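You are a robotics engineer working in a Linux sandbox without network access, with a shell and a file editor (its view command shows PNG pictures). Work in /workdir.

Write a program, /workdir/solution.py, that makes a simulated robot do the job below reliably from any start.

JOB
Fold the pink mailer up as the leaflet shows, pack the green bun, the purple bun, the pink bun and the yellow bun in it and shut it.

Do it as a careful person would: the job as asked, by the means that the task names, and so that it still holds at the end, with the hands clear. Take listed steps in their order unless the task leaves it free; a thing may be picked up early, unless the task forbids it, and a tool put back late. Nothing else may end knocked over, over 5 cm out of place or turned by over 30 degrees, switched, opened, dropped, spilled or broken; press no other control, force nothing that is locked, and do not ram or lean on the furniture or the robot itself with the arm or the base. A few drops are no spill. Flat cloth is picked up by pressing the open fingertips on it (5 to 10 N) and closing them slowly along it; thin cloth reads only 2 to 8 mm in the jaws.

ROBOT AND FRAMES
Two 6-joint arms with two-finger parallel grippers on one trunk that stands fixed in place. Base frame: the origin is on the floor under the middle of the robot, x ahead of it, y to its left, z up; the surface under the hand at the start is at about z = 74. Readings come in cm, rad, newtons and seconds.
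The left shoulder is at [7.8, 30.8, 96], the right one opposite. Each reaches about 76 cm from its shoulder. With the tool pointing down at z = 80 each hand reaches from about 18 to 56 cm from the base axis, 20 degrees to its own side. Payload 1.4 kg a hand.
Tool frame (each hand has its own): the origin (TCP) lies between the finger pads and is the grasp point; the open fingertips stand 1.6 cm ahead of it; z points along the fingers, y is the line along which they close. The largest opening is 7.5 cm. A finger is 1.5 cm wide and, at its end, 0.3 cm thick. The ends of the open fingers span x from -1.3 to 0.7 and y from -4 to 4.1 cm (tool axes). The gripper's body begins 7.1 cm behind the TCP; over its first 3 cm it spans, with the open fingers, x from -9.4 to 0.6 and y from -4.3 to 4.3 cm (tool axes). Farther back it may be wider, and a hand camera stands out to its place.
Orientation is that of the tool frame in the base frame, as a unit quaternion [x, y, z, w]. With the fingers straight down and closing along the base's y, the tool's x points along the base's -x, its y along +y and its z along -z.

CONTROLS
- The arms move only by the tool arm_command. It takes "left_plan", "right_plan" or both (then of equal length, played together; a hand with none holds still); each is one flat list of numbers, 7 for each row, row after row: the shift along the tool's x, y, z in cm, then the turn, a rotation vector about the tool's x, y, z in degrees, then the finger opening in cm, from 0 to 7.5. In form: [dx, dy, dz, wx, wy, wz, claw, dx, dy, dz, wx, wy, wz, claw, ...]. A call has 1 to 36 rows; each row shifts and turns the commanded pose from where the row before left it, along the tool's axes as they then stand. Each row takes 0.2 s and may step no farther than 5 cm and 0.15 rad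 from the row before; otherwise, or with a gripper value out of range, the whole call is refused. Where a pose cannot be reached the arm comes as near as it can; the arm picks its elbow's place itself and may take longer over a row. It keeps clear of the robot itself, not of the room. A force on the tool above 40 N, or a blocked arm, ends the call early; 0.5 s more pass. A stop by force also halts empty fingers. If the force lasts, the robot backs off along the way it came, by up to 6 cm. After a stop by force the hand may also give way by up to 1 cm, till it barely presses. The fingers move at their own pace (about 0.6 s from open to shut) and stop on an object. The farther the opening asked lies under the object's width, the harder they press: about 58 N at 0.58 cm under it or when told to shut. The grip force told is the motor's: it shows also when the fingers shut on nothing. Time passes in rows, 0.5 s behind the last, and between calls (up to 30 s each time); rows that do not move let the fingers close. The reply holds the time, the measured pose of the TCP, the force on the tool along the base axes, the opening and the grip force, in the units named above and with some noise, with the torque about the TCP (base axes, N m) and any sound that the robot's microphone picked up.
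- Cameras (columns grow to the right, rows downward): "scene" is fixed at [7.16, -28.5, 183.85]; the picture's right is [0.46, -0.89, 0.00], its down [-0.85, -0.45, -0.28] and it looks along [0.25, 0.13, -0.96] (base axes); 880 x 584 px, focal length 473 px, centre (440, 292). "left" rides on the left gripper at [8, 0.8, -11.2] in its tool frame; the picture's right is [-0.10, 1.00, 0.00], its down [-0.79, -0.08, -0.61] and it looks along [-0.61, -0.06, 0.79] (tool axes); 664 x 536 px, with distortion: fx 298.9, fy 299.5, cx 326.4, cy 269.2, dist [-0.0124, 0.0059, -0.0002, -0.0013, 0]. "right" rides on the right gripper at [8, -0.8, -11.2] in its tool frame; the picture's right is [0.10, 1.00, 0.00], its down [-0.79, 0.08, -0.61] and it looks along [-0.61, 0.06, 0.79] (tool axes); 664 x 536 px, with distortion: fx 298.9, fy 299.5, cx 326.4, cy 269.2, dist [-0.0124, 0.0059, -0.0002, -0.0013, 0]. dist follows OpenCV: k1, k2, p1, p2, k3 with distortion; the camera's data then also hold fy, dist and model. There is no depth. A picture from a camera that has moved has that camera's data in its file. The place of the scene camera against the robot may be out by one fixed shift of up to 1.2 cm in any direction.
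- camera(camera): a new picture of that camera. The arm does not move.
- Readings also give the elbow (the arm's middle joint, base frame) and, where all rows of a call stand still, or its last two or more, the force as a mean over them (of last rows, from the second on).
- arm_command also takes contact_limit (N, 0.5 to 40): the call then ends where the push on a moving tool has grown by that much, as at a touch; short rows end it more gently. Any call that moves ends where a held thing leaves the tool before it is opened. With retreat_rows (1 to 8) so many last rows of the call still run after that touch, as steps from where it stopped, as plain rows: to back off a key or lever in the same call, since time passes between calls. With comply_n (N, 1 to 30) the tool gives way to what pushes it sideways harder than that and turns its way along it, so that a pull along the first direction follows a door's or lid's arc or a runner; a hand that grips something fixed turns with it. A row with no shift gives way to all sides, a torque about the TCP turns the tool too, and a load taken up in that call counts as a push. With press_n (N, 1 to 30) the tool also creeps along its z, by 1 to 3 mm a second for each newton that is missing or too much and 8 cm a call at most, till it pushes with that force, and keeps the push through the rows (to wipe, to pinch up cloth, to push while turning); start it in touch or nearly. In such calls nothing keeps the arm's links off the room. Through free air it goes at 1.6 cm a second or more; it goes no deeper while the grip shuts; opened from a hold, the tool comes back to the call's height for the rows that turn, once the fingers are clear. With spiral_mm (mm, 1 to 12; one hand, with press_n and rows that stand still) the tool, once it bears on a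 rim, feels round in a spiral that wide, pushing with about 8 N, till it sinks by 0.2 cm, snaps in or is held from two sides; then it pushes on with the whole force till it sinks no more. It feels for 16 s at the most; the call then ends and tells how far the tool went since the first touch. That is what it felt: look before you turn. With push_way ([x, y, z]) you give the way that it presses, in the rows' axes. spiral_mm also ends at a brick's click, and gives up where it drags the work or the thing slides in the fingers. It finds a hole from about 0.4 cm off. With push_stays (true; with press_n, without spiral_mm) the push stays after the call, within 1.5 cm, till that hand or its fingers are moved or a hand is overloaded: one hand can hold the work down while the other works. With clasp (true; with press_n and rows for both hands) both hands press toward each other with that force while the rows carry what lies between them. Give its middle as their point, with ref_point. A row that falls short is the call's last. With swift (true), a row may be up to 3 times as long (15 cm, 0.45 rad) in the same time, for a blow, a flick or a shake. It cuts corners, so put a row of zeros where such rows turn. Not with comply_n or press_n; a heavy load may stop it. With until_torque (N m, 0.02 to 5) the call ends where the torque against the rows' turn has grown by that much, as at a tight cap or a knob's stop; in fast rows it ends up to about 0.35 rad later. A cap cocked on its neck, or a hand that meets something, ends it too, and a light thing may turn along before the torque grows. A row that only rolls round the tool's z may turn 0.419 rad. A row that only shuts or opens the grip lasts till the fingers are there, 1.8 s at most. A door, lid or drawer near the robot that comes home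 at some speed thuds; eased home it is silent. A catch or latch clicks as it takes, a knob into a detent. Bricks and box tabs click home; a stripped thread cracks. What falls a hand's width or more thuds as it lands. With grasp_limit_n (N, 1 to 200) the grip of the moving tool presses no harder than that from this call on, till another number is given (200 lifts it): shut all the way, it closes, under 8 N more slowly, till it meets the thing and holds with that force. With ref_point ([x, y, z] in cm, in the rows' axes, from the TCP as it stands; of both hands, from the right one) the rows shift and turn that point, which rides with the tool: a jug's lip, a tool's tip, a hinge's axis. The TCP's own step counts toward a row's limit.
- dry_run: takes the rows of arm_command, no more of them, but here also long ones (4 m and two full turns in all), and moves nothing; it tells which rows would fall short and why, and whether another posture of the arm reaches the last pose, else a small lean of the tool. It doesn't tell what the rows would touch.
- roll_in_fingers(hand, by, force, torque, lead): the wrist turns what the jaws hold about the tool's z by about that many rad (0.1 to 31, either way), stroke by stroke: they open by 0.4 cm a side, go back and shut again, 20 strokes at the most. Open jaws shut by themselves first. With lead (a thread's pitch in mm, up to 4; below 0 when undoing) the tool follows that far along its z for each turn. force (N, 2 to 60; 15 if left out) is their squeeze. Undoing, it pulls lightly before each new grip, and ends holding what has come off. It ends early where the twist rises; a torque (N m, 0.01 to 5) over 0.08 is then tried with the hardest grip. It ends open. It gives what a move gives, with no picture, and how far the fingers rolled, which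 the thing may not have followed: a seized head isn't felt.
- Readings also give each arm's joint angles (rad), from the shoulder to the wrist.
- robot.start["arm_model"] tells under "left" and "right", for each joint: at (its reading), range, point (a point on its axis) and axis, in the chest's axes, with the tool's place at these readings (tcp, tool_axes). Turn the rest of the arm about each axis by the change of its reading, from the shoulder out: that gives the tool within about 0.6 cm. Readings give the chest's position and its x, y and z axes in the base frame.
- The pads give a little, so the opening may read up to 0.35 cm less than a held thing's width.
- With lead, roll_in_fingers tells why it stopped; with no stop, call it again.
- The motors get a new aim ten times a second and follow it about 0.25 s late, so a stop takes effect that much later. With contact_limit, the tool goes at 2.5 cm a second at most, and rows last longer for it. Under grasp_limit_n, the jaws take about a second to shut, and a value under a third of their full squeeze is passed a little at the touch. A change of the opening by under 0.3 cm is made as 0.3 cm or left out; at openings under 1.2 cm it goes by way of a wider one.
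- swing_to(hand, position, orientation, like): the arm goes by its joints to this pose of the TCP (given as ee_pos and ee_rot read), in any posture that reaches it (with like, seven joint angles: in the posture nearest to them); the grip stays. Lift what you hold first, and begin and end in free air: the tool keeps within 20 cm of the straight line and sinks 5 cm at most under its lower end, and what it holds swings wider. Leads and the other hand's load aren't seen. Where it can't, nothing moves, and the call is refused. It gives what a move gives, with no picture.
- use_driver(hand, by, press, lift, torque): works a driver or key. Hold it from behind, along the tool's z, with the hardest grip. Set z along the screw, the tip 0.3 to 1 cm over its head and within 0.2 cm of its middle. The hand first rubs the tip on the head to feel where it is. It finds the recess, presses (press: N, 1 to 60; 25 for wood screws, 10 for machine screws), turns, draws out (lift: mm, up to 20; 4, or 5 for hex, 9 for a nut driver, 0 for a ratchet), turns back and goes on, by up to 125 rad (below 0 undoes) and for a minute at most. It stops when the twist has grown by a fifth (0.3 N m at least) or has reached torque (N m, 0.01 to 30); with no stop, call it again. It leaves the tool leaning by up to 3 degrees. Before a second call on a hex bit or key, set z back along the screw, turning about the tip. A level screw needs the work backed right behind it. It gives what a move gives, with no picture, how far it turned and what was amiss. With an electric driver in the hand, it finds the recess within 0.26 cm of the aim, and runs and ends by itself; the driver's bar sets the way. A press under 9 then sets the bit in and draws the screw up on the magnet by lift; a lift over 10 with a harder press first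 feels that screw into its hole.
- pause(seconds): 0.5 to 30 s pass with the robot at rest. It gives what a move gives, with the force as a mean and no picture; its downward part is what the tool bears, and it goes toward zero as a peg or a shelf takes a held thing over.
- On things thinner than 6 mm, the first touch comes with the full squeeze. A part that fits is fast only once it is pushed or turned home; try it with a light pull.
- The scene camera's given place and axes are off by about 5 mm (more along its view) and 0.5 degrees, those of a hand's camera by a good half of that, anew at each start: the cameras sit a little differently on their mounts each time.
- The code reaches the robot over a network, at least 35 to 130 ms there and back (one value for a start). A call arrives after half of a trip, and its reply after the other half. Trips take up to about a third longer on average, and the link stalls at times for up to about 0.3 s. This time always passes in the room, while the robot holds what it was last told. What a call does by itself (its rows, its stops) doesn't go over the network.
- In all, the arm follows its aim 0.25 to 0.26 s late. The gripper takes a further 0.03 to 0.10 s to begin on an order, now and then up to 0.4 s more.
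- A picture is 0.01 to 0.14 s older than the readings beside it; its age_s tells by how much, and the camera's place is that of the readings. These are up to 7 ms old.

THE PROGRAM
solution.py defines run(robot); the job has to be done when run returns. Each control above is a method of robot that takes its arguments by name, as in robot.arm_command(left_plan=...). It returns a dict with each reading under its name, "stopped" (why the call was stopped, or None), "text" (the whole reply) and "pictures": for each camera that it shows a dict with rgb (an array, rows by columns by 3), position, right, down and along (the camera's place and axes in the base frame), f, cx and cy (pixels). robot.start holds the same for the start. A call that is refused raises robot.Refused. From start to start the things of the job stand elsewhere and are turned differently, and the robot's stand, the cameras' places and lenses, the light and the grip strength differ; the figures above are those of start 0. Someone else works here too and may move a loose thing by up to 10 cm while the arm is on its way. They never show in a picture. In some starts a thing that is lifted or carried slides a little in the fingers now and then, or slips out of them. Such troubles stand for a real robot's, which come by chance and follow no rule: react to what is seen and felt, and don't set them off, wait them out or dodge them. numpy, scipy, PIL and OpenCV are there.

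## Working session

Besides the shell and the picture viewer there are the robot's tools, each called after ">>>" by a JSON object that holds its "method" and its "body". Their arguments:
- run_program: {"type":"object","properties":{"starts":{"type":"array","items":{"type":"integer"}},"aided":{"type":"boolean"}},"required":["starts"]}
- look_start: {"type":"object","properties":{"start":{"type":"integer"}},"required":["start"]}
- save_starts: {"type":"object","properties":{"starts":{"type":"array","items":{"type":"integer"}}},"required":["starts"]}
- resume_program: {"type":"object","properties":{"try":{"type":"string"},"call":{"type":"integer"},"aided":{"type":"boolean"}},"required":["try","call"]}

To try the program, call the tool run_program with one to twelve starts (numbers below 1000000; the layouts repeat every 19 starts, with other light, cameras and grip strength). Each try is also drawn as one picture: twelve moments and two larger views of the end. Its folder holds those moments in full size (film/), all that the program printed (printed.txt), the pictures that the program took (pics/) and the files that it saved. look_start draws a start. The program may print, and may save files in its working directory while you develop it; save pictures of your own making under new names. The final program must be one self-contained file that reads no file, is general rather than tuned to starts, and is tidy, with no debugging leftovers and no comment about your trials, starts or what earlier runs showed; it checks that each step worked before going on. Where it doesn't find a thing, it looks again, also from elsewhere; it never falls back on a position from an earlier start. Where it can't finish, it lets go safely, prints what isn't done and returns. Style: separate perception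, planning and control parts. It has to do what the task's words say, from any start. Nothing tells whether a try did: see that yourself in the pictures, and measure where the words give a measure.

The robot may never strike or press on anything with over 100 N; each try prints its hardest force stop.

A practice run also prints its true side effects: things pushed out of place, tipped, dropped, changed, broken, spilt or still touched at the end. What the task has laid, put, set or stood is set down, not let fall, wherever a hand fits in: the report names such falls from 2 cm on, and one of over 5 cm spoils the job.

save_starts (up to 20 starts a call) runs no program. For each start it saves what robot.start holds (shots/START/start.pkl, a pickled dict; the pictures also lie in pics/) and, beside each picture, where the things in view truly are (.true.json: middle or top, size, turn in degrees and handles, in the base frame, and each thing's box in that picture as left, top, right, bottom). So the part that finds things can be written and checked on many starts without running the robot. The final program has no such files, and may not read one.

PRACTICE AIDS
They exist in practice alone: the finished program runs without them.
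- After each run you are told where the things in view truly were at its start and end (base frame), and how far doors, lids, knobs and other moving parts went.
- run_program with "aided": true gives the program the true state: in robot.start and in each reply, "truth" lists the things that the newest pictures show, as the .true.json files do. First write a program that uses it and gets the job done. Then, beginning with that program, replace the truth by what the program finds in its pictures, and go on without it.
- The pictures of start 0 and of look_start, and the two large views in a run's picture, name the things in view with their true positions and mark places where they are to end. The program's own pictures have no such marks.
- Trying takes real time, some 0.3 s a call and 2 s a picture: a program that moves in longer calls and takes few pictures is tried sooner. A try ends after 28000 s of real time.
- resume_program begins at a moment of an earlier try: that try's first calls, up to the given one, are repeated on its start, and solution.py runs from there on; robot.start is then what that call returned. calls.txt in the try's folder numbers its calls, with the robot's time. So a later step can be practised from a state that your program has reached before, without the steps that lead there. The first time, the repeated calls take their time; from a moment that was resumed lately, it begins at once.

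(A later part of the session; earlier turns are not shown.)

```bash
cd /workdir; cat dev/src/30_vision.py dev/src/35_room.py dev/src/40_control.py dev/src/60_job.py
```

```text
# ======================================================================== perception

class View:
    """A picture with its lens, its pose and its colours as log ratios, which shade leaves alone."""

    def __init__(self, name, picture):
        self.name = name
        self.rgb = np.asarray(picture["rgb"])[..., :3]
        self.size = self.rgb.shape[:2]
        self.f = float(picture["f"])
        self.lens = np.array([[self.f, 0, picture["cx"]], [0, picture.get("fy", self.f), picture["cy"]], [0, 0, 1.0]])
        self.dist = np.array(picture.get("dist", np.zeros(5)), float)
        u, _, v = np.linalg.svd(np.stack([picture["right"], picture["down"], picture["along"]], 1))
        self.told = shift(*picture["position"])
        self.told[:3, :3] = u @ v
        self.pose = self.told
        logs = np.log(cv2.GaussianBlur(self.rgb.astype(np.float32), (0, 0), 0.8) + 6)
        self.red, self.blue, self.light = logs[..., 0] - logs[..., 1], logs[..., 2] - logs[..., 1], logs.mean(2)

    def rays(self, pixels):
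        flat = cv2.undistortPoints(np.asarray(pixels, float).reshape(-1, 1, 2), self.lens, self.dist)[:, 0]
        return np.c_[flat, np.ones(len(flat))]

    def project(self, points, pose=None):
        """Pixels and depths of points given in the base frame."""
        local = apply(inverse(self.pose if pose is None else pose), points)
        depth = np.maximum(local[..., 2], 1e-3)
        x, y = np.clip(local[..., 0] / depth, -3, 3), np.clip(local[..., 1] / depth, -3, 3)
        k1, k2, p1, p2, k3 = self.dist
        r2 = x * x + y * y
        gain = 1 + r2 * (k1 + r2 * (k2 + r2 * k3))
        x, y = x * gain + 2 * p1 * x * y + p2 * (r2 + 2 * x * x), y * gain + p1 * (r2 + 2 * y * y) + 2 * p2 * x * y
        return np.stack([self.lens[0, 0] * x + self.lens[0, 2], self.lens[1, 1] * y + self.lens[1, 2]], -1), local[..., 2]

    def holds(self, pixels, border=4):
        return ((pixels > border) & (pixels < np.array(self.size[::-1]) - 1 - border)).all(-1)

    def card_colour(self):
        """The card's colour in this picture, or None if there is next to none of it."""
        pink = (self.red > 0.16) & (self.red < 0.6) & (self.blue > -0.19) & (self.light > np.log(70))
        if pink.sum() < 1500:
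            return None
        return [float(np.median(layer[pink])) for layer in (self.red, self.blue, self.light)]

    def card_mask(self):
        colour = self.card_colour()
        if colour is None:
            return np.zeros(self.size, np.uint8)
        mask = (np.hypot(self.red - colour[0], self.blue - colour[1]) < 0.14) & (self.light > colour[2] - 0.75)
        return cv2.morphologyEx(mask.astype(np.uint8), cv2.MORPH_OPEN, np.ones((3, 3)))


def sample(layer, pixels):
    return map_coordinates(layer, [pixels[..., 1], pixels[..., 0]], order=1, mode="nearest")


def meet_level(camera, rays, height):
    """Where rays of a camera meet a level plane, and their depths."""
    way = rays @ camera[:3, :3].T
    depth = (height - camera[2, 3]) / np.minimum(way[:, 2], -0.05)
    return camera[:3, 3] + way * depth[:, None], depth


def card_border(view):
    """Points on the border of the card's pink face, but for where the grey hand hides it."""
    colour, mask = view.card_colour(), view.card_mask()
    _, labels, stats, _ = cv2.connectedComponentsWithStats(mask)
    mask = np.isin(labels, 1 + np.flatnonzero(stats[1:, cv2.CC_STAT_AREA] > 1000)).astype(np.uint8)
    rims = [c[:, 0] for c in cv2.findContours(mask, cv2.RETR_LIST, cv2.CHAIN_APPROX_NONE)[0] if len(c) > 12]
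    if not rims:
        return np.zeros((0, 2))
    points = np.vstack(rims).astype(float)
    points = points[view.holds(points)]
    down, across = np.gradient(cv2.GaussianBlur(mask.astype(np.float32), (0, 0), 1.5))
    outward = -np.c_[sample(across, points), sample(down, points)]
    outward /= np.linalg.norm(outward, axis=1)[:, None] + 1e-9
    steps = np.arange(-3, 3.01, 0.25)
    bright = cv2.GaussianBlur(view.rgb[..., 0].astype(np.float32) + view.rgb[..., 2], (0, 0), 0.7)
    profile = sample(bright, points[:, None] + steps[:, None] * outward[:, None])
    fall = np.maximum(profile[:, :-2] - profile[:, 2:], 0) ** 3 + 1e-6
    points = points + outward * ((fall * steps[1:-1]).sum(1) / fall.sum(1))[:, None]
    beyond = points + 5 * outward
    grey = (sample(view.red, beyond) < colour[0] - 0.15) & (sample(view.light, beyond) < colour[2] - 0.45)
    return points[~grey & (profile[:, 2] > 1.15 * profile[:, -3])]


def search_blank(views):
    """Rough place of the flat blank from one or more pictures, and the share of it that is seen."""
    cell = 0.5
    xs, ys = np.arange(-15, 100, cell), np.arange(-85, 85, cell)
    ground = np.stack(np.meshgrid(xs, ys, [TABLE + CARD], indexing="ij"), -1)[:, :, 0]
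    votes = np.zeros(ground.shape[:2], np.float32)
    for view in views:
        colour = view.card_colour()
        if colour is not None:
            wood = (view.blue < colour[1] - 0.2) & (view.red > 0.08)
            pixels, depth = view.project(ground)
            votes += sample(view.card_mask().astype(np.float32) - wood, pixels) * (view.holds(pixels) & (depth > 1))
    reach = np.arange(-32, 32.01, cell)
    patch = np.stack(np.meshgrid(reach, reach, [0], indexing="ij"), -1)[:, :, 0]
    best = (0.0, None)
    for yaw in range(-90, 91, 2):
        distance = BLANK.distance(apply(turn("z", -yaw), patch))
        stencil = ((distance < 0) * 1.0 - ((distance > 0) & (distance < 3))).astype(np.float32)
        score = cv2.matchTemplate(np.clip(votes, -1, 1), stencil, cv2.TM_CCORR) / np.abs(stencil).sum()
        i, j = np.unravel_index(score.argmax(), score.shape)
        if score[i, j] > best[0]:
            best = (float(score[i, j]), on_table(xs[i] + 32, ys[j] + 32, yaw))
    return best[1], best[0]


def fit_camera_to_blank(view, blank, rough):
    """The camera pose that puts the card's border on the flat blank's outline.

    Returns the pose, its covariance and the share of the border that fits.
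    """
    border = card_border(view)
    if len(border) < 150:
        return view.pose, None, 0.0
    rays = view.rays(border[::max(1, len(border) // 700)])
    first = inverse(blank) @ view.pose

    def miss(camera):
        points, depth = meet_level(camera, rays, CARD)
        return BLANK.distance(points) * view.f / depth

    def refine(camera):
        x = np.zeros(6)
        for scale, stiffness in ((8, 4), (3, 1.5), (1.2, 0.3), (0.6, 0.1)):
            fit = least_squares(lambda y: np.r_[miss(camera @ twist(y)), y * stiffness], x, loss="cauchy",
                                f_scale=scale, ftol=1e-4, max_nfev=25)
            x = fit.x
        camera = camera @ twist(x)
        return float(np.mean(np.abs(miss(camera)) < 1.0)), camera, fit.jac

    guesses = [first]
    if rough:
        steps = np.arange(-8, 8.1, 2)
        tried = [first @ twist((0, 0, 0, a, b, c)) for a in steps for b in steps for c in steps[1:-1:2]]
        tried.sort(key=lambda camera: np.minimum(np.abs(miss(camera)), 12).mean())
        guesses += tried[:4]
    share, camera, slope = max((refine(g) for g in guesses), key=lambda found: found[0])
    return blank @ camera, 4.0 * np.linalg.inv(slope.T @ slope + 1e-6 * np.eye(6)), share


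FINGERTIPS = np.array([(0.66, -3.86, TIP), (0.66, 3.86, TIP)])


def find_fingertips(views, mount):
    """Image-plane places of the ends of both open fingers, seen against the card or the table."""
    coloured = np.max([cv2.GaussianBlur(v.rgb[..., 0].astype(np.float32), (0, 0), 0.6) / np.exp(v.card_colour()[2])
                       for v in views], axis=0)
    found = []
    for u, v in np.round(views[0].project(FINGERTIPS, mount)[0]).astype(int):
        patch = cv2.resize(coloured[v - 25:v + 30, u - 30:u + 30], None, fx=4, fy=4, interpolation=cv2.INTER_LINEAR)
        dark = patch < np.percentile(patch, 3) + 0.5 * (np.percentile(patch, 60) - np.percentile(patch, 3))
        _, labels, stats, _ = cv2.connectedComponentsWithStats(dark.astype(np.uint8))
        rows, columns = np.nonzero(labels == 1 + stats[1:, cv2.CC_STAT_AREA].argmax())
        if rows.min() < 8 or rows.max() < patch.shape[0] - 2:
            return None
        end = rows < rows.min() + 12
        found.append((u - 30 + (columns[end].mean() - 1.5) / 4, v - 25 + (rows.min() - 2) / 4))
    return views[0].rays(found)[:, :2]


# ======================================================================== planning: what is in the way

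class Solid:
    """A union of convex parts, each given by its corners."""

    def __init__(self, parts):
        planes = [np.unique(ConvexHull(p).equations.round(5), axis=0) for p in parts]
        self.starts = np.cumsum([0] + [len(p) for p in planes[:-1]])
        self.planes = np.vstack(planes)
        self.corners = np.vstack(parts)

    def distance(self, points):
        """Distance of each point, below 0 inside (a little too small beyond the edges)."""
        heights = self.planes[:, :3] @ points.T + self.planes[:, 3:]
        return np.maximum.reduceat(heights, self.starts, axis=0).min(0)


def block(xs, ys, zs):
    return np.array([(x, y, z) for x in xs for y in ys for z in zs], float)


def _finger():
    """One finger in the tool's frame with its pad at y = 0, from slices (z, least x, thickness)."""
    slices = [(TIP, -1.3, 0.3), (-1.3, -3.6, 0.95), (-3.0, -6.0, 1.7), (-4.2, -9.2, 2.6), (-6.6, -9.9, 2.6)]
    rings = [block((x, 0.65), (0, thick), [z]) for z, x, thick in slices]
    return Solid([np.vstack(pair) for pair in zip(rings, rings[1:])])


FINGER = _finger()
PALM = Solid([block((-9.4, 0.6), (-4.3, 4.3), (-7.1, -9.0)), block((-7.6, -1.2), (-3.2, 3.2), (-9.0, -20.0)),
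              block((-9.5, -7.6), (-2, 2), (-9.0, -10.5)), block((-1.2, 8.0), (-1.2, 1.2), (-11.6, -12.6)),
              apply(shift(8.45, 0, -12) @ turn("y", -38), block((-1.2, 1.2), (-2.0, 2.0), (-1.2, 1.2)))])
PLATE = Solid([block((-12, 16.2), (-43.5, 43.5), (79, 86.3)), block((2, 8), (-3, 3), (86, 190))])
PAD = 0.17


def hand_corners(width):
    finger = FINGER.corners + (0, width / 2 + PAD, 0)
    return np.vstack([PALM.corners, finger, finger * (1, -1, 1)])


def arm_balls(hand, q):
    """Centres and radii of balls that cover the arm behind the hand."""
    f = arm_frames(hand, q)
    chains = [(f[1], (0, 0, 0), (0, 0, 26.4), 4.8, 5), (f[2], (-6, 0, 0), (-6, 0, 24.5), 4.2, 7),
              (f[3], (-2, 0, 7.4), (-8, 0, 7.4), 4.0, 3)]
    centres = np.vstack([apply(frame, np.linspace(a, b, n)) for frame, a, b, _, n in chains])
    return centres, np.concatenate([[radius] * n for *_, radius, n in chains])


def hand_balls(pose, width):
    """Rough cover of the hand, for keeping the two hands apart."""
    y = width / 2 + 1
    balls = np.array([(-0.5, s * (y - 0.6), 0.3, 1.6) for s in (1, -1)] + [(-2, s * y, -2.5, 2.8) for s in (1, -1)]
                     + [(x, s * max(y, 2), -6, 3.3) for s in (1, -1) for x in (-1.7, -7.3)]
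                     + [(-4.4, 0, z, 4.0) for z in (-10, -13.5, -17)] + [(3, 0, -11.8, 2.0), (8.2, 0, -11.8, 2.6)])
    return apply(pose, balls[:, :3]), balls[:, 3]


def gap_to_points(pose, width, points, fingers=True):
    """Least distance from the hand to any of the points; card between the pads doesn't count."""
    local = apply(inverse(pose), points)
    local = local[(np.abs(local - (0, 0, -9)) < (13, 10, 14)).all(1)]
    if not len(local):
        return 3.0
    gap = PALM.distance(local).min()
    local[:, 1] = np.abs(local[:, 1]) - width / 2 - PAD
    local = local[(local[:, 1] > (0.25 if width < 1 else -3)) | (local[:, 2] < -6.6)]
    return min(gap, FINGER.distance(local).min()) if fingers and len(local) else gap


def gap_to_balls(centres, radii, points):
    square = (centres ** 2).sum(1)[:, None] + (points ** 2).sum(1) - 2 * centres @ points.T
    return float((np.sqrt(np.maximum(square.min(1), 0)) - radii).min())
# ======================================================================== control

class Rig:
    """Both arms, driven by true poses in the base frame."""
    ROWS_PER_CALL = 36

    def __init__(self, robot):
        self.robot = robot
        self.state = robot.start
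        self.aim = {h: self.read(h) for h in HANDS}
        self.opening = {h: float(min(7.5, self.state[h + "_width"])) for h in HANDS}
        self.cal = {}
        for h in HANDS:
            self.cal[h] = Calibration(h, inverse(self.read(h)) @ View(h, robot.start["pictures"][h]).told)

    def read(self, hand):
        pose = shift(*self.state[hand + "_ee_pos"])
        pose[:3, :3] = Rotation.from_quat(self.state[hand + "_ee_rot"]).as_matrix()
        return pose

    def at(self, hand):
        """Where the tool truly is."""
        return self.cal[hand].true(self.read(hand))

    def goal(self, hand):
        """Where the tool is told to be."""
        return self.cal[hand].true(self.aim[hand])

    def force(self, hand):
        return np.array(self.state.get(hand + "_mean force", self.state[hand + "_ft_force"]), float)

    def width(self, hand):
        return float(self.state[hand + "_width"])

    def look(self, camera):
        view = View(camera, self.robot.camera(camera=camera)["pictures"][camera])
        if camera in HANDS:
            cal = self.cal[camera]
            view.read = view.told @ inverse(cal.nominal_mount)
            view.pose = cal.true(view.read) @ cal.mount()
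        return view

    def rows(self, hand, poses, opening=None, step=3.0, swing=7.0, rest=0, begin=None):
        """Rows (pose, opening) through the given poses, at most `step` cm and `swing` degrees each."""
        opening = self.opening[hand] if opening is None else opening
        last, rows = self.goal(hand) if begin is None else begin, []
        for pose in [poses] if isinstance(poses, np.ndarray) else poses:
            change = untwist(inverse(last) @ pose)
            count = max(1, int(np.ceil(max(np.linalg.norm(change[:3]) / step, np.linalg.norm(change[3:]) / swing) - 0.01)))
            rows += [(blend(last, pose, (i + 1) / count), opening) for i in range(count)]
            last = pose
        return rows + [(last, opening)] * rest

    def play(self, plans, **options):
        """Play rows for one or both hands. Returns why the arms were stopped, or None."""
        count = max(len(rows) for rows in plans.values())
        for first in range(0, count, self.ROWS_PER_CALL):
            call, aims = {}, {}
            for hand, rows in plans.items():
                flat, last = [], self.aim[hand]
                for i in range(first, min(count, first + self.ROWS_PER_CALL)):
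                    pose, self.opening[hand] = rows[min(i, len(rows) - 1)]
                    target = self.cal[hand].read_for(pose)
                    flat += [round(float(x), 4) for x in (*untwist(inverse(last) @ target), self.opening[hand])]
                    last = target
                call[hand + "_plan"], aims[hand] = flat, last
            self.state = self.robot.arm_command(**call, **options)
            self.aim.update(aims)
            for hand in HANDS:
                if self.state["stopped"] or hand + " hand out of reach" in self.state["text"]:
                    self.aim[hand] = self.read(hand)
            if self.state["stopped"]:
                return self.state["stopped"]
        return None

    def move(self, hand, poses, opening=None, step=3.0, swing=7.0, rest=0, **options):
        return self.play({hand: self.rows(hand, poses, opening, step, swing, rest)}, **options)

    def nudge(self, hand, by, **options):
        return self.move(hand, shift(*by) @ self.goal(hand), **options)

    def touch_down(self, hand, force=3.5, travel=2.5):
        """Creep down till the hand bears on something. Returns whether it does."""
        for _ in range(int(travel / 0.25)):
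            self.nudge(hand, (0, 0, -0.25), rest=2)
            if self.force(hand)[2] > force:
                return True
        return False


# ======================================================================== the job

def parked(hand):
    return place((27, 42 * SIDE[hand], 99), aim((0, 0, -1), (-1, 0, 0)))


class Job:
    def __init__(self, robot):
        self.rig = Rig(robot)
        self.box = None
        self.scene_pose = None

    def find_blank(self):
        rig = self.rig
        rig.play({h: rig.rows(h, parked(h), 7.5, step=4) for h in HANDS})
        scene = rig.look("scene")
        self.box, _ = search_blank([scene])
        if self.box is None:
            raise Unfinished("the mailer was not found")

    def calibrate(self):
        """Look at the flat blank from several postures to learn each arm's errors."""
        rig = self.rig
        y = float(np.clip(self.box[1, 3], -14, 14))
        x = float(np.clip(self.box[0, 3], 30, 38))
        postures = [((2, 16, 22), (0.1, -0.1), 10), ((2, 16, 10), (0.0, -0.1), 90), ((-2, 12, 8), (0.1, -0.7), 85),
                    ((9, 14, 9), (0.5, -0.4), 30), ((3, 24, 8), (-0.2, 0.1), 0), ((3, 14, 9), (-0.1, -0.5), 0),
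                    ((8, 18, 12), (0.2, 0.0), 50)]
        seen = {h: [] for h in HANDS}
        for (dx, dy, dz), (lean_x, lean_y), roll in postures:
            plans = {}
            for h in HANDS:
                s = SIDE[h]
                attitude = aim((lean_x, s * lean_y, -1), (-cosd(roll), s * sind(roll), 0))
                plans[h] = rig.rows(h, place((x + dx, y + s * dy, TABLE + dz), attitude), step=4, swing=8)
            rig.play(plans)
            for h in HANDS:
                view = rig.look(h)
                camera, covariance, share = fit_camera_to_blank(view, self.box, len(rig.cal[h].views) < 3)
                note("cal", h, share, untwist(inverse(view.pose) @ camera))  # DEV
                if share > 0.55:
                    rig.cal[h].add(view.read, camera, covariance)
                    seen[h].append(view)
        for h in HANDS:
            cal = rig.cal[h]
            if len(seen[h]) < 4:
                raise Unfinished("the %s camera did not make out the flat mailer" % h)
            tips = find_fingertips(seen[h], cal.mount())
            note("mount", cal.x[12:18], "tips", tips.ravel().round(4).tolist(), "off px", (views_px(seen[h][0], cal, tips)))  # DEV
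            if tips is not None:
                cal.fingertips = (FINGERTIPS, tips)
                cal.solve()
            note("x", cal.x)  # DEV
```

```bash
cd /workdir; cat dev/devtail.py dev/build.sh dev/e9.py dev/util.py; cat dev/ex1.py
```

```text
# ---------------------------------------------------------------- development aids
import pickle, os, time, json
np.set_printoptions(precision=2, suppress=True, linewidth=220)
def note(*a):
    with open('log.txt', 'a') as f: f.write(' '.join('%.2f' % x if isinstance(x, float) else str(x) for x in a) + '\n')
def views_px(v, cal, tips):
    l = apply(inverse(cal.mount()), FINGERTIPS); return ((tips - l[:, :2] / l[:, 2:]) * v.f).ravel()
class Spy:
    def __init__(s, robot, n=0):
        s.r = robot; s.n = n; s.start = robot.start; s.Refused = robot.Refused; s.truth = {}; s.now = []; s.t = 0; s.see(robot.start)
    def see(s, r):
        if r.get('truth'):
            s.now = r['truth']
            for t in r['truth']: s.truth[t['name']] = t
        s.t = r.get('t', s.t)
    def __getattr__(s, k):
        f = getattr(s.r, k)
        def call(**kw):
            r = f(**kw); s.n += 1; s.see(r)
            if k not in ('camera', 'dry_run'):
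                extra = [l[:170] for l in r['text'].split('\n') if not l.startswith(('t:', 'left_', 'right_', 'chest', 'left joints allow', 'right joints allow', 'stops so far'))]
                if extra: note('  !! call', s.n, extra)
            return r
        return call
def ang(job):
    spy = job.rig.robot; ab = lambda n: ''.join(x[0] for x in n.replace('pink mailer ', '').split())
    m = spy.truth.get('pink mailer')
    if m is None: return ''
    return '(%.1f %.1f %.0f%s) ' % (m['centre'][0], m['centre'][1], (m['yaw'] + 180) % 180 - 90, ' tilt%d' % m['tilt'] if m['tilt'] else '') + ' '.join('%s=%.1f' % (ab(t['name']), t['now']) for t in sorted(spy.now, key=lambda t: t['name']) if abs(t.get('now', 0)) > 0.7)
def show(job, h, tag='', spot=(0, 0, TIP)):
    rig = job.rig; Fi = inverse(job.box); p = apply(Fi @ rig.at(h), spot); c = apply(Fi @ rig.goal(h), spot); f = Fi[:3, :3] @ rig.force(h)
    note(tag, h[0], 'p %.2f %.2f %.2f' % tuple(p), 'e %.2f %.2f %.2f' % tuple(p - c), 'F %.0f %.0f %.0f' % tuple(f), '|', ang(job))
def save(job, name):
    spy = job.rig.robot; job.rig.robot = None
    pickle.dump((job.__dict__, spy.n), open('ck_%s.pkl' % name, 'wb')); job.rig.robot = spy
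    note('== checkpoint', name, 'call', spy.n, 't', float(spy.t), ang(job))
class _U(pickle.Unpickler):
    def find_class(s, m, n): return globals()[n] if n in globals() and not m.startswith(('numpy', 'scipy', 'builtins')) else super().find_class(m, n)
def load(robot, run, name):
    d, n = _U(open('/workdir/runs/%s/ck_%s.pkl' % (run, name), 'rb')).load()
    job = Job.__new__(Job); job.__dict__.update(d); job.rig.robot = Spy(robot, n); return job
TN = {'front': 'front wall', 'back': 'back wall', 'lid': 'lid', 'tuck': 'tuck flap'}
for _s in HANDS: TN.update({_s+' front ear': _s+' front ear', _s+' back ear': _s+' back ear', _s+' wing': _s+' lid wing', _s+' outer': _s+' outer wall', _s+' top': _s+' wall top', _s+' inner': _s+' inner wall'})
def tang(job):
    tr = job.rig.robot.truth
    return {k: float(tr['pink mailer '+v]['now']) for k, v in TN.items() if 'pink mailer '+v in tr}
def lean(d, e, x):
    return aim(np.array([d[0]*cosd(e), d[1]*cosd(e), -sind(e)]), x)
T=(0,0,TIP)
def qok(job,h,pose):
    q=job.rig.cal[h].joints_for(pose)
    return q is not None and bool(((q>JOINT_LOW)&(q<JOINT_HIGH)).all())
def hold(job,h,spot,att,push=0.7):
    rig=job.rig; B=job.box; x,y=spot
    rig.move(h, [B@place((x,y,6),att,T), B@place((x,y,0.9),att,T)], 0)
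    rig.touch_down(h); rig.nudge(h,(0,0,-push),rest=2); show(job,h,'hold')
def lever(job,h,hinge,out,x,reach,squeeze,press,ths,a=1.0,w0=7.5):
    """hinge: point (X,Y) on the crease; out: unit dir to the free edge; reach: crease-edge"""
    rig=job.rig; B=job.box
    out=np.array([out[0],out[1],0.]); ax=np.cross(out,(0,0,1)); H=np.array([hinge[0],hinge[1],0.3])
    base=aim((0,0,-1),x); sy=-np.sign(base[:3,1]@out)
    inner=lambda w:(0,sy*(w/2+0.27),TIP); outer=lambda w:(0,-sy*(w/2+0.17),TIP)
    tilt=lambda d: twist((0,0,0,*(ax*d)))
    att=tilt(-2.2)@base; w=w0
    I=H+out*(reach+0.45-w-0.44)
    rig.move(h,[B@place(I+(0,0,6),att,inner(w)),B@place(I+(0,0,0.5),att,inner(w))],w)
    rig.touch_down(h)
    def rep(tag):
        ww=rig.width(h); show(job,h,tag+' w %.2f g %.0f in %s'%(ww,rig.state[h+'_grasp_force'],apply(inverse(B)@rig.at(h),inner(ww))),outer(ww))
    rep('touch'); rig.look(h)
    rig.nudge(h,(0,0,-0.3),rest=1)
    rig.move(h,rig.goal(h),reach-1.2,rest=5,grasp_limit_n=7); rep('close')
    Ip=apply(inverse(B)@rig.at(h),inner(rig.width(h))); a=(H-Ip)@out; Ic=H-out*a; Ic[2]=0.25-press
    for i,th in enumerate(ths):
        E=np.array([a+reach*cosd(th),reach*sind(th)]); ww=np.linalg.norm(E)-0.44; phi=np.degrees(np.arctan2(E[1],E[0]))
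        p=B@place(Ic,tilt(phi)@att,inner(ww))
        rig.move(h,p,reach-1.2-0.3*(i%2),rest=1,swing=3,grasp_limit_n=squeeze(th)); rep('th %d ok %d'%(th,qok(job,h,p)))
    rig.look(h)
    rig.nudge(h,(0,0,press-0.1),opening=reach-1.2); rig.move(h,rig.goal(h),7.5,rest=3)
    rig.nudge(h,(0,0,6),rest=2); rep('away')
def true_box(job):
    """job.box moved by the true displacement of the mailer"""
    m=job.rig.robot.truth['pink mailer']; t=on_table(m['centre'][0],m['centre'][1],(m['yaw']+180)%180-90)
    if not hasattr(job,'t0'): job.t0=inverse(t)@job.box
    return t@job.t0
def poke(job,h,name,X,reach,ths,over=1.3,pitch=0,leanout=8,w=5):
    rig=job.rig; B=job.box; s=HINGES[name][1][1]; far=HINGES[name][2]
    sp=(0.7 if pitch else 0,s*(w/2+0.17),TIP); att=turn('x',-s*leanout)@turn('y',-pitch)@aim((0,0,-1),(-1,0,0))
    Y=s*(far+reach+0.8)
    rig.move(h,[B@place((X,Y,6),att,sp),B@place((X,Y,0.5),att,sp)],w)
    rig.look(h); rig.touch_down(h); show(job,h,'table',sp)
    z0=apply(inverse(B)@rig.at(h),sp)[2]
    rig.move(h,B@place((X,s*(far+reach-over),z0-0.12),att,sp),rest=1,step=0.6); show(job,h,'press',sp)
    for th in ths:
        rig.move(h,B@place((X,s*(far+reach*cosd(th)-over),z0+reach*sind(th)),att,sp),rest=1,step=0.6); show(job,h,'th %d'%th,sp)
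    rig.nudge(h,B[:3,:3]@(0,s*(over+2.5),0.5),rest=1); show(job,h,'off',sp)
import sys, types
_m = types.ModuleType('solmod'); sys.modules['solmod'] = _m
for _k, _v in list(globals().items()):
    if isinstance(_v, type) and _v.__module__ == __name__: _v.__module__ = 'solmod'; setattr(_m, _k, _v)
def margin(job,h,p):
    q=job.rig.cal[h].joints_for(p)
    return -99 if q is None else np.degrees(np.minimum(q-JOINT_LOW,JOINT_HIGH-q).min())
#!/bin/bash
# usage: build.sh exp.py  -> dev solution with an experiment tail
cd /workdir/dev; cat src/[0-8]*.py devtail.py $1 > /workdir/solution.py; cat src/[0-8]*.py devtail.py > /workdir/dev/sol.py; python3 -m py_compile /workdir/solution.py
def run(robot):
    job = load(robot, '012_start13', 'cal'); rig = job.rig; B=job.box; h='right'; s=-1; rig.look(h); true_box(job)
    rig.move(h,parked(h))
    X=7.9; name='right back ear'
    hold(job,'left',(X,8),aim((0,0,-1),(-1,0,0)),0.7)
    poke(job,h,name,X,4.75,(5,10,20,30,40),over=1.3)
    B=job.box=true_box(job); th0=tang(job)[name]; psi=0
    def G(th,r=3.2,back=0): return B@crease(name,th)@place((X,s*(12.5+r),0.15),aim((sind(psi),-s*cosd(psi),0),(-1,0,0)))@shift(0,0,-back)
    tg=48; out=shift(*B[:3,:3]@(0,s*4,0))
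    rig.nudge(h,(0,0,4))
    rig.move(h,[shift(0,0,4)@out@G(tg),out@G(tg)],2.4,step=2,rest=1); rig.look(h); show(job,h,'pre')
    rig.move(h,G(tg),step=1,rest=1); show(job,h,'in')
    rig.move(h,G(tg),0,rest=5,grasp_limit_n=200); show(job,h,'grip %.2f'%rig.width(h))
    rig.nudge('left',(0,0,8)); rig.move('left',parked('left'))
    save(job,'g')
    for th,wait in ((70,0),(90,0),(90,20),(110,0),(125,0),(135,0)):
        if margin(job,h,G(th))<3: note('limit',th); break
        rig.move(h,[shift(0,0,-0.15)@G(t) for t in np.linspace(tg,th,8)],0,rest=1); show(job,h,'th %d'%(th))
        if wait: rig.robot.pause(seconds=wait); show(job,h,' held')
        tg=max(48,th-35)
        rig.move(h,[G(t) for t in np.linspace(th,tg,4)],0); rig.move(h,G(tg),2.4,rest=3); show(job,h,' open')
        rig.robot.pause(seconds=10); note(ang(job))
        rig.move(h,G(tg),0,rest=3)
    rig.move(h,G(tg),3,rest=3); rig.move(h,G(tg,back=8)); rig.robot.pause(seconds=30); note(ang(job)); rig.look('scene')
    save(job,'b')
import json, pickle, numpy as np, cv2
np.set_printoptions(precision=2,suppress=True,linewidth=200)
def truth(i):
    th={}
    for c in ['scene','left','right']:
        for t in json.load(open(f'/workdir/shots/{i}/pics/000_{c}.true.json'))['things']:
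            th[t['name']]=t
    return th
def start(i): return pickle.load(open(f'/workdir/shots/{i}/start.pkl','rb'))
def loadpic(path):
    d=json.load(open(path[:-4]+'.json'))
    for k in ['position','right','down','along']: d[k]=np.array(d[k],float)
    d['rgb']=cv2.imread(path)[:,:,::-1].copy()
    return d
def project(p,P):
    P=np.asarray(P,float); d=P-p['position']
    z=d@p['along']; x=d@p['right']/z; y=d@p['down']/z
    if 'dist' in p:
        k1,k2,p1,p2,k3=p['dist']; r2=x*x+y*y; g=1+k1*r2+k2*r2*r2+k3*r2**3
        x,y=x*g+2*p1*x*y+p2*(r2+2*x*x), y*g+p1*(r2+2*y*y)+2*p2*x*y
    return np.stack([p['cx']+p['f']*x,p['cy']+p.get('fy',p['f'])*y],-1)
def rz(a): return np.array([[np.cos(a),-np.sin(a),0],[np.sin(a),np.cos(a),0],[0,0,1]])
import sys; sys.path.insert(0,'/workdir/dev')
from sol import *
def grasp(m,name,pt,ang,flip):
    """ang: direction of tool z in the flat frame (deg from +X)"""
    z=np.array([cosd(ang),sind(ang),0]); x=np.cross((0,0,flip),z)
    return m.frame(name)@place((pt[0],pt[1],0.15),aim(z,x))
def ev(h,m,pose,w=0.0,without=()):
    q=arm_joints(h,pose)
    if q is None: return dict(j=-99,jn=9,card=0,arm=0,tab=0,plate=0)
    mj=np.degrees(np.minimum(q-JOINT_LOW,JOINT_HIGH-q)); d=m.dots(without); c,r=arm_balls(h,q); hc=apply(pose,hand_corners(w))
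    loc=apply(inverse(pose),d); loc=d[loc[:,2]<-0.5]
    up=hand_corners(w)[:,2]<0
    return dict(j=mj.min(),jn=mj.argmin()+1,card=gap_to_points(pose,w,loc),arm=gap_to_balls(c,r,d),tab=min(hc[up,2].min(),(c[:,2]-r).min())-74.3,plate=min(PLATE.distance(hc).min(),(PLATE.distance(c[5:])-r[5:]).min()))
def worst(es):
    o={k:min(e[k] for e in es) for k in es[0]}; o['jn']=min(es,key=lambda e:e['j'])['jn']; return o
def score(o): return min(o['j']/10,o['card']+0.5,o['arm'],o['tab'],o['plate']/2)
def fmt(o): return 'j%d %.0f card %.1f arm %.1f tab %.1f plate %.1f'%(o['jn'],o['j'],o['card'],o['arm'],o['tab'],o['plate'])
if __name__=='__main__':
  import itertools
  t0=time.time()
  print('back wall by right back ear')
  for bx,by,yaw in [(25,0,0),(30,0,0),(36,0,0),(36,10,0),(36,-10,0),(30,10,0),(30,-10,0),(36,0,20),(36,0,-20)]:
    for rng in ((85,140),(0,85)):
      res=[]
      for psi,flip,X,Y in itertools.product(range(0,70,8),(1,-1),(8,9,9.6),(14.6,15.4)):
        es=[]
        for th in np.linspace(*rng,4):
            m=Mailer(on_table(bx,by,yaw),{'back':th,'right back ear':0 if rng[0] else 45*(1-th/85)})
            es.append(ev('right',m,grasp(m,'right back ear',(X,-Y),90+psi,flip)))
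        o=worst(es); res.append((score(o),psi,flip,X,Y,fmt(o)))
      print((bx,by,yaw),rng,'%.1f'%max(res)[0],max(res)[1:])
  print(time.time()-t0)
```

```bash
cd /workdir; ls start0/pics; ls runs; cat dev/ex2.py dev/ex3.py dev/ex4.py | head -120
```

```text
000_left.json
000_left.png
000_right.json
000_right.png
000_scene.json
000_scene.png
002_start0
003_start14
004_start13
005_start13
006_start13
007_start13
008_start10
009_start10
010_start13
011_start10
011_start13
012_start10
012_start13
013_start10
014_start10
015_start10
016_start10
017_start10
018_start10
019_start10
020_start10
021_start10
022_start10
023_start13
024_start13
025_start13
026_start13
027_start13
028_start13
from ex1 import *
import itertools
def onback(x,y,yaw,th,ph):
    return Mailer(on_table(x,y,yaw)@inverse(crease('back',th)),{'back':th,'front':ph})
def best(tag,h,gen,params,top=1):
    res=[]
    for p in params:
        o=worst([ev(h,m,pose,w) for m,pose,w in gen(*p)]); res.append((score(o),p,fmt(o)))
    res.sort(key=lambda r:-r[0])
    for r in res[:top]: print(tag,'%.1f'%r[0],r[1],r[2])
if __name__=='__main__':
  h='right'
  for bx,by,yaw in [(24,0,0),(28,0,0),(32,0,0),(28,-8,0),(28,8,0)]:
    def gen(psi,flip,X):
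        for th,a in ((0,48),(30,40),(60,30),(92,25)):
            m=Mailer(on_table(bx,by,yaw),{'back':th,'right back ear':a}); yield m,grasp(m,'right back ear',(X,-15.7),90+psi,flip),0
    best('M1 %s'%((bx,by,yaw),),h,gen,itertools.product(range(-20,50,10),(1,-1),(8,9)))
  for bx,by,yaw in [(24,0,0),(28,0,0),(32,0,0),(28,-8,0),(28,8,0),(28,0,15),(28,0,-15),(28,0,-30),(28,10,-15)]:
    def gen(psi,flip,Y):
        for th,ph in ((53,10),(90,15),(120,10),(145,-5)):
            m=onback(bx,by,yaw,th,ph); yield m,grasp(m,'front',(-9,Y),psi,flip),0
    best('M2b %s'%((bx,by,yaw),),h,gen,itertools.product(range(0,70,10),(1,-1),(-12,-8,0,8)),2)
  for bx,by,yaw in [(32,0,0),(36,0,0),(36,-8,0),(36,8,0),(36,0,15),(36,0,-15),(36,0,-30),(36,10,-15)]:
    def gen(psi,flip,Y):
        for ph in (65,100,125,140):
            m=Mailer(on_table(bx,by,yaw),{'back':84 if ph<125 else 74,'front':ph}); yield m,grasp(m,'front',(-9,Y),psi,flip),0
    best('M2f %s'%((bx,by,yaw),),h,gen,itertools.product(range(0,70,10),(1,-1),(-14,-12,-8,0,8)),2)
from ex2 import *
def detail(h,m,pose,w=0):
    out=[]
    c,r=arm_balls(h,arm_joints(h,pose))
    for n in SHAPES:
        d=apply(m.frame(n),DOTS[n]); loc=apply(inverse(pose),d)
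        if (loc[:,2]<-0.5).any():
            gs=[gap_to_points(pose,w,p[None]) for p in d[loc[:,2]<-0.5]]; i=np.argmin(gs)
            if gs[i]<0.7: out.append('%s %.1f@%s'%(n,gs[i],loc[loc[:,2]<-0.5][i].round(0)))
        if gap_to_balls(c,r,d)<0.5: out.append('arm-%s %.1f'%(n,gap_to_balls(c,r,d)))
    return out
def lidpush(h,m,pose):
    for b in range(84,50,-2):
        mm=m.folded({'back':b}); d=np.vstack([apply(mm.frame(n),DOTS[n]) for n in ('back','lid','tuck','right wing','right back ear')])
        c,r=arm_balls(h,arm_joints(h,pose))
        if gap_to_points(pose,0,d)>0 and gap_to_balls(c,r,d)>0: return 84-b
    return 99
if __name__=='__main__':
  h='right'
  for psi,flip,Y in itertools.product((20,30,40,50,60,70),(1,-1),(-8,-12,-15)):
    s=''
    for ph in (65,130,140):
        m=Mailer(on_table(36,6,0),{'back':84,'front':ph}); p=grasp(m,'front',(-9.4,Y),psi,flip); e=ev(h,m,p)
        if e['j']<-50: s+=' | none'; continue
        s+=' | j%d %3.0f tab %.1f pl %.1f push %d'%(e['jn'],e['j'],e['tab'],e['plate'],lidpush(h,m,p))
    print(psi,'camup' if p[2,0]>0 else 'camdn',Y,s)
from ex3 import *
def best2(tag,h,gen,params,top=1):
    res=[]
    for p in params:
        L=list(gen(*p)); es=[ev(h,m,pose,w) for m,pose,w in L]; o=worst(es); res.append((score(o),p,fmt(o),L,es))
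    res.sort(key=lambda r:-r[0])
    for r in res[:top]:
        i=int(np.argmin([e['card'] for e in r[4]])); j=int(np.argmin([e['j'] for e in r[4]]))
        print(tag,'%.1f'%r[0],r[1],r[2],'j@%d'%j,(i,detail(h,*r[3][i])) if r[4][i]['card']<0.1 and r[0]>-5 else '')
if __name__=='__main__':
  h='right'
  poses=[(33,0,0),(37,0,0),(41,0,0),(37,8,0),(37,-8,0),(37,0,15),(37,0,-15)]
  for b in poses:
    def gen(psi,X,Y):
        for th in (70,95,120,140):
            m=Mailer(on_table(*b),{'back':th,'front':87}); yield m,grasp(m,'right back ear',(X,-Y),90+psi,1),0
    best2('E3 %s'%(b,),h,gen,itertools.product((30,35,40),(9,9.6),(15.4,16)))
  for rng in ((0,35,70,105,140),(60,100,140)):
   for b in poses:
    def gen(psi,flip,X,Y):
        for a in rng:
            m=Mailer(on_table(*b),{'back':84,'front':87,'right back ear':a}); yield m,grasp(m,'right back ear',(X,-Y),90+psi,flip),0
    best2('BE %s'%(b,),h,gen,itertools.product((35,42,49,56,63),(1,-1),(9.6,),(15.4,16)))
  for b in poses:
    def gen(psi,flip,X,Y):
        for a in (10,40,70,105,140):
            m=Mailer(on_table(*b),{'back':84,'front':87,'right front ear':a}); yield m,grasp(m,'right front ear',(-X,-Y),90-psi,flip),0
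    best2('FE %s'%(b,),h,gen,itertools.product((50,60,70,80,90,100,110),(1,-1),(9.6,),(15.4,16)))
  for b in poses:
    def gen(psi,flip,X,Y):
        for a in (0,35,70,105,135):
            m=Mailer(on_table(*b),{'back':86,'front':87,'right wing':a,'right back ear':90,'right front ear':90,'right outer':90,'right top':90,'right inner':90}); yield m,grasp(m,'right wing',(X,-Y),90+psi,flip),0
    best2('WG %s'%(b,),h,gen,itertools.product((0,15,30,45,60),(1,-1),(17.4,),(15.4,)))
```

View /workdir/start0/pics/000_scene.png

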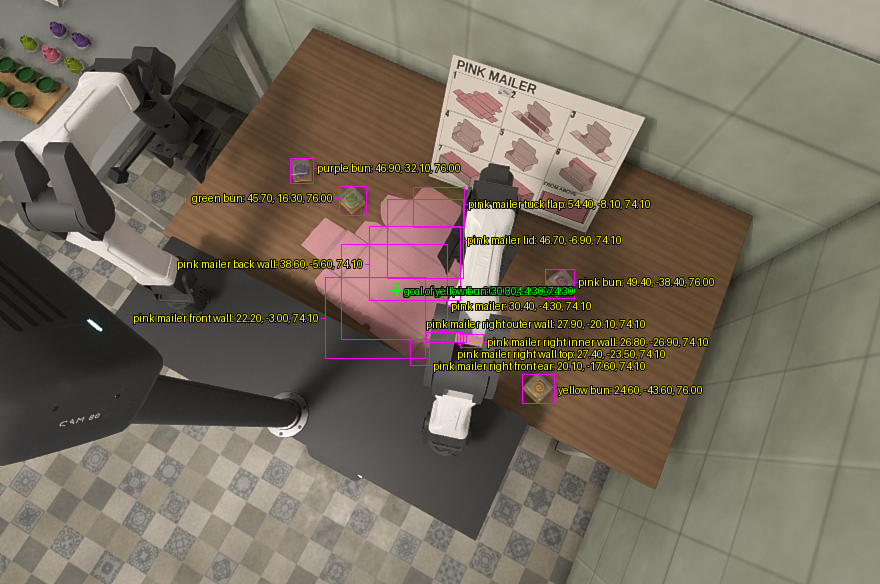

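```bash
cd /workdir; for d in runs/011_start10 runs/011_start13 runs/012_start10 runs/012_start13; do echo $d; ls -l --time-style=full-iso $d | awk '{print $7,$9}' | tr '\n' ' '; echo; ls -l --time-style=full-iso $d/pics | awk '{print $7,$9}' | sed -n '2p;$p'; done; grep -l "th .* ok" runs/*/log.txt; tail -3 runs/012_start10/calls.txt
```

```text
runs/011_start10
  13:56:08.554368449 cal.pkl 00:00:00.000000000 calls.txt 13:56:15.714368670 film 00:00:00.000000000 film.png 13:56:08.516606162 pics 13:54:25.196592959 printed.txt 13:54:24.873357809 solution.py 
00:00:00.000000000 000_left.json
00:00:00.000000000 110_scene.png
runs/011_start13
  13:56:05.402368351 cal.pkl 00:00:00.000000000 calls.txt 13:56:12.538368572 film 00:00:00.000000000 film.png 13:56:04.426264985 log.txt 13:56:05.305364792 pics 13:54:25.022146944 printed.txt 13:54:24.712480573 solution.py 
00:00:00.000000000 000_left.json
00:00:00.000000000 110_scene.png
runs/012_start10
  00:00:00.000000000 calls.txt 14:04:46.189435552 ck_cal.pkl 14:05:03.202384980 film 00:00:00.000000000 film.png 14:04:56.467046645 log.txt 14:04:45.743611024 pics 14:04:14.643484066 printed.txt 14:04:14.263484673 solution.py 
00:00:00.000000000 000_left.json
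00:00:00.000000000 026_right.png
runs/012_start13
  00:00:00.000000000 calls.txt 14:04:46.397458138 ck_cal.pkl 14:05:03.222384980 film 00:00:00.000000000 film.png 14:04:56.262734066 log.txt 14:04:45.919509687 pics 14:04:15.102789722 printed.txt 14:04:14.755760002 solution.py 
00:00:00.000000000 000_left.json
00:00:00.000000000 026_right.png
runs/014_start10/log.txt
runs/015_start10/log.txt
runs/016_start10/log.txt
runs/017_start10/log.txt
runs/018_start10/log.txt
runs/020_start10/log.txt
runs/022_start10/log.txt
33 34.9 s arm_command
34 36.1 s arm_command
35 37.1 s arm_command
```

```bash
cd /workdir; ls pics | head -50; cat runs/018_start10/log.txt | cut -c1-190 | head -60
```

```text
leaflet.png
m.png
rect14.png
rect5.png
scenes_0.png
scenes_12.png
scenes_16.png
scenes_4.png
scenes_8.png
touch w 7.48 g 0 in [-3.88 -4.12  0.38] r p -11.80 -4.12 0.05 e 0.06 -0.12 0.31 F 0 -0 6 | (41.0 1.7 -16) 
close w 6.80 g 6 in [-4.32 -4.19  0.31] r p -11.55 -4.19 0.03 e -0.04 -0.19 0.57 F -0 1 11 | (40.9 1.7 -16) 
th 0 ok 1 w 6.66 g 13 in [-4.46 -4.28  0.12] r p -11.55 -4.28 -0.14 e -0.14 -0.28 1.28 F -1 1 24 | (40.9 1.7 -16) 
th 4 ok 1 w 6.63 g 12 in [-4.42 -4.28  0.09] r p -11.49 -4.25 0.14 e -0.08 -0.25 1.13 F -5 1 21 | (40.9 1.7 -16) fw=2.8
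th 10 ok 1 w 6.63 g 11 in [-4.4  -4.26  0.11] r p -11.43 -4.24 0.83 e -0.08 -0.24 1.16 F -4 3 20 | (40.9 1.7 -16) fw=8.8
th 15 ok 1 w 6.60 g 10 in [-4.4  -4.24  0.1 ] r p -11.33 -4.23 1.37 e -0.08 -0.23 1.17 F -3 2 20 | (40.9 1.7 -16) fw=13.7
th 20 ok 1 w 6.19 g 11 in [-4.81 -4.29  0.12] r p -11.19 -4.20 1.91 e -0.28 -0.20 1.23 F -0 4 20 | (40.9 1.7 -16) fw=18.5
th 25 ok 1 w 5.98 g 16 in [-5.   -4.32  0.13] r p -11.02 -4.20 2.34 e -0.38 -0.20 1.20 F -1 4 19 | (40.9 1.7 -16) fw=22.4
th 30 ok 1 w 5.85 g 16 in [-5.12 -4.29  0.17] r p -10.80 -4.18 2.85 e -0.43 -0.18 1.26 F 1 3 17 | (40.9 1.7 -16) fw=27.4
th 35 ok 1 w 5.85 g 16 in [-5.09 -4.31  0.23] r p -10.53 -4.20 3.38 e -0.41 -0.20 1.33 F 3 5 16 | (40.9 1.7 -16) fw=32.0
th 40 ok 1 w 5.81 g 15 in [-5.19 -4.31  0.29] r p -10.33 -4.20 3.84 e -0.51 -0.20 1.37 F 1 2 13 | (40.9 1.7 -16) fw=36.5
away w 7.48 g 0 in [-3.9  -3.64  5.74] r p -10.53 -3.72 10.08 e -0.02 0.28 -0.16 F 1 1 -1 | (41.2 1.6 -16) fw=14.4
touch w 6.77 g 0 in [  4.32 -14.28   0.64] r p 11.53 -14.29 0.32 e -0.02 0.11 0.30 F -1 1 4 | (41.2 1.6 -16) fw=14.4
close w 4.93 g 0 in [  5.81 -14.31   0.32] r p 11.18 -14.31 0.23 e 0.55 0.09 0.47 F -0 1 8 | (41.0 1.7 -16) fw=14.4
th 0 ok 1 w 4.90 g 0 in [  5.9  -14.42   0.13] r p 11.24 -14.42 -0.03 e 0.11 -0.02 1.33 F -5 1 22 | (41.0 1.7 -16) fw=14.4
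th 4 ok 1 w 4.56 g 0 in [  6.17 -14.37   0.05] r p 11.16 -14.37 0.29 e 0.20 0.03 1.23 F 1 3 21 | (41.0 1.7 -16) fw=14.4
th 10 ok 1 w 4.83 g 0 in [  6.15 -14.39   0.01] r p 11.34 -14.37 0.92 e 0.30 0.03 1.24 F -1 3 24 | (41.0 1.7 -16) fw=14.4
th 15 ok 1 w 4.52 g 0 in [  6.2  -14.42   0.05] r p 10.99 -14.39 1.35 e 0.20 0.01 1.20 F -3 2 24 | (41.0 1.7 -16) fw=14.4
th 20 ok 1 w 4.79 g 0 in [  6.2  -14.43   0.01] r p 11.06 -14.37 1.94 e 0.28 0.04 1.26 F -6 2 25 | (41.0 1.7 -16) fw=14.4
th 25 ok 1 w 4.45 g 0 in [  6.33 -14.48   0.04] r p 10.69 -14.41 2.25 e 0.25 -0.00 1.17 F -8 3 24 | (41.1 1.6 -16) fw=14.4
th 30 ok 1 w 4.69 g 0 in [  6.49 -14.46   0.07] r p 10.76 -14.38 2.92 e 0.45 0.02 1.33 F -7 2 21 | (41.3 1.6 -16) fw=14.4
th 35 ok 1 w 4.35 g 0 in [  6.79 -14.42   0.12] r p 10.51 -14.35 3.14 e 0.60 0.05 1.23 F -4 0 13 | (41.6 1.4 -16) fw=14.4
th 40 ok 1 w 4.69 g 0 in [  6.78 -14.42   0.14] r p 10.41 -14.38 3.76 e 0.67 0.02 1.35 F -4 0 11 | (41.6 1.4 -16) fw=14.4
away w 7.51 g 0 in [  5.1  -14.67   5.12] r p 10.98 -14.61 10.47 e 0.20 -0.21 -0.19 F 0 0 -1 | (41.5 1.5 -17) fw=14.4
(41.5 1.5 -17) fw=14.4
== checkpoint a call 64 t 89.00 (41.5 1.5 -17) fw=14.4
```

```bash
cd /workdir; ls runs/026_start13/pics runs/026_start13/film runs/028_start13/pics| grep png | tr '\n' ' '; cat runs/026_start13/log.txt | cut -c1-150
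```

```text
00_21s.png 01_36s.png 02_41s.png 03_53s.png 04_65s.png 05_81s.png 06_94s.png 07_133s.png 08_153s.png 09_172s.png 10_207s.png 11_207s.png 028_right.png 029_right.png 039_right.png 054_right.png 101_scene.png 062_right.png hold l p 7.74 8.01 0.17 e -0.16 0.01 0.72 F 1 0 15 | (31.5 1.4 16) 
table r p 7.83 -18.15 0.08 e -0.07 -0.10 0.32 F -1 -1 5 | (31.5 1.4 16) 
press r p 7.79 -17.10 0.11 e -0.11 -1.15 0.15 F -2 -3 3 | (31.5 1.4 16) 
th 5 r p 7.82 -17.10 0.29 e -0.08 -1.17 -0.20 F -1 -4 0 | (31.5 1.4 16) rbe=0.9
th 10 r p 7.83 -17.06 0.61 e -0.07 -1.18 -0.29 F 1 -4 -1 | (31.5 1.4 16) rbe=4.5
th 20 r p 7.86 -16.95 1.46 e -0.04 -1.28 -0.24 F 0 -4 -1 | (31.5 1.4 16) rbe=14.7
th 30 r p 7.84 -16.65 2.30 e -0.06 -1.34 -0.15 F -1 -5 -0 | (31.5 1.4 16) rbe=25.7
th 40 r p 7.82 -16.20 3.04 e -0.07 -1.36 -0.09 F -0 -5 -0 | (31.5 1.4 16) rbe=36.6
off r p 7.79 -18.57 3.49 e -0.11 0.07 -0.14 F 0 1 -0 | (31.5 1.4 16) rbe=12.9
pre r p 7.95 -17.66 1.38 e 0.05 -0.09 0.04 F -2 0 1 | (31.5 1.4 16) rbe=12.9
in r p 7.96 -14.05 1.14 e 0.06 -0.48 -0.20 F 1 -2 1 | (31.5 1.4 16) rbe=26.8
grip 0.21 r p 7.94 -13.60 1.48 e 0.04 -0.03 0.15 F -1 -2 3 | (31.5 1.4 16) rbe=47.3
== checkpoint g call 49 t 58.90 (31.5 1.4 16) rbe=47.3
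th 70 r p 7.96 -12.77 1.80 e 0.06 0.28 0.29 F -2 -1 4 | (31.4 1.6 16) rbe=68.5
 open r p 7.98 -13.45 1.35 e 0.08 0.12 0.01 F -1 0 0 | (31.5 1.7 16) rbe=33.0
(31.5 1.7 16) rbe=33.0
th 90 r p 8.04 -12.11 1.95 e 0.14 0.39 0.35 F -2 1 6 | (31.4 1.8 16) rbe=88.7
 open r p 7.84 -13.25 1.47 e -0.06 0.17 0.01 F -0 0 0 | (31.4 1.8 16) rbe=44.0
(31.4 1.8 16) rbe=44.0
th 90 r p 7.91 -12.03 1.91 e 0.01 0.47 0.31 F -0 0 5 | (31.3 1.8 16) rbe=88.6
 held r p 7.91 -12.03 1.91 e 0.01 0.47 0.31 F -0 0 5 | (31.3 1.8 16) rbe=88.9
 open r p 7.96 -13.20 1.63 e 0.06 0.22 0.17 F -1 0 1 | (31.4 1.8 16) rbe=51.5
(31.4 1.8 16) rbe=51.5
th 110 r p 7.82 -11.76 1.78 e -0.08 0.19 0.27 F -2 0 5 | (31.3 1.6 16) rbe=109.1
 open r p 7.91 -12.64 1.90 e 0.02 0.28 0.20 F -0 -0 0 | (31.4 1.7 16) rbe=60.5
(31.4 1.7 16) rbe=60.4
th 125 r p 7.81 -11.49 1.69 e -0.09 0.10 0.38 F -3 -1 3 | (31.3 1.4 17) rbe=124.7
 open r p 7.84 -12.56 1.80 e -0.06 -0.06 0.05 F 1 0 1 | (31.4 1.3 16) rbe=76.1
(31.4 1.3 16) rbe=75.7
limit 135
(31.6 1.4 16) rbe=65.4
== checkpoint b call 79 t 207.20 (31.6 1.4 16) rbe=65.4
```

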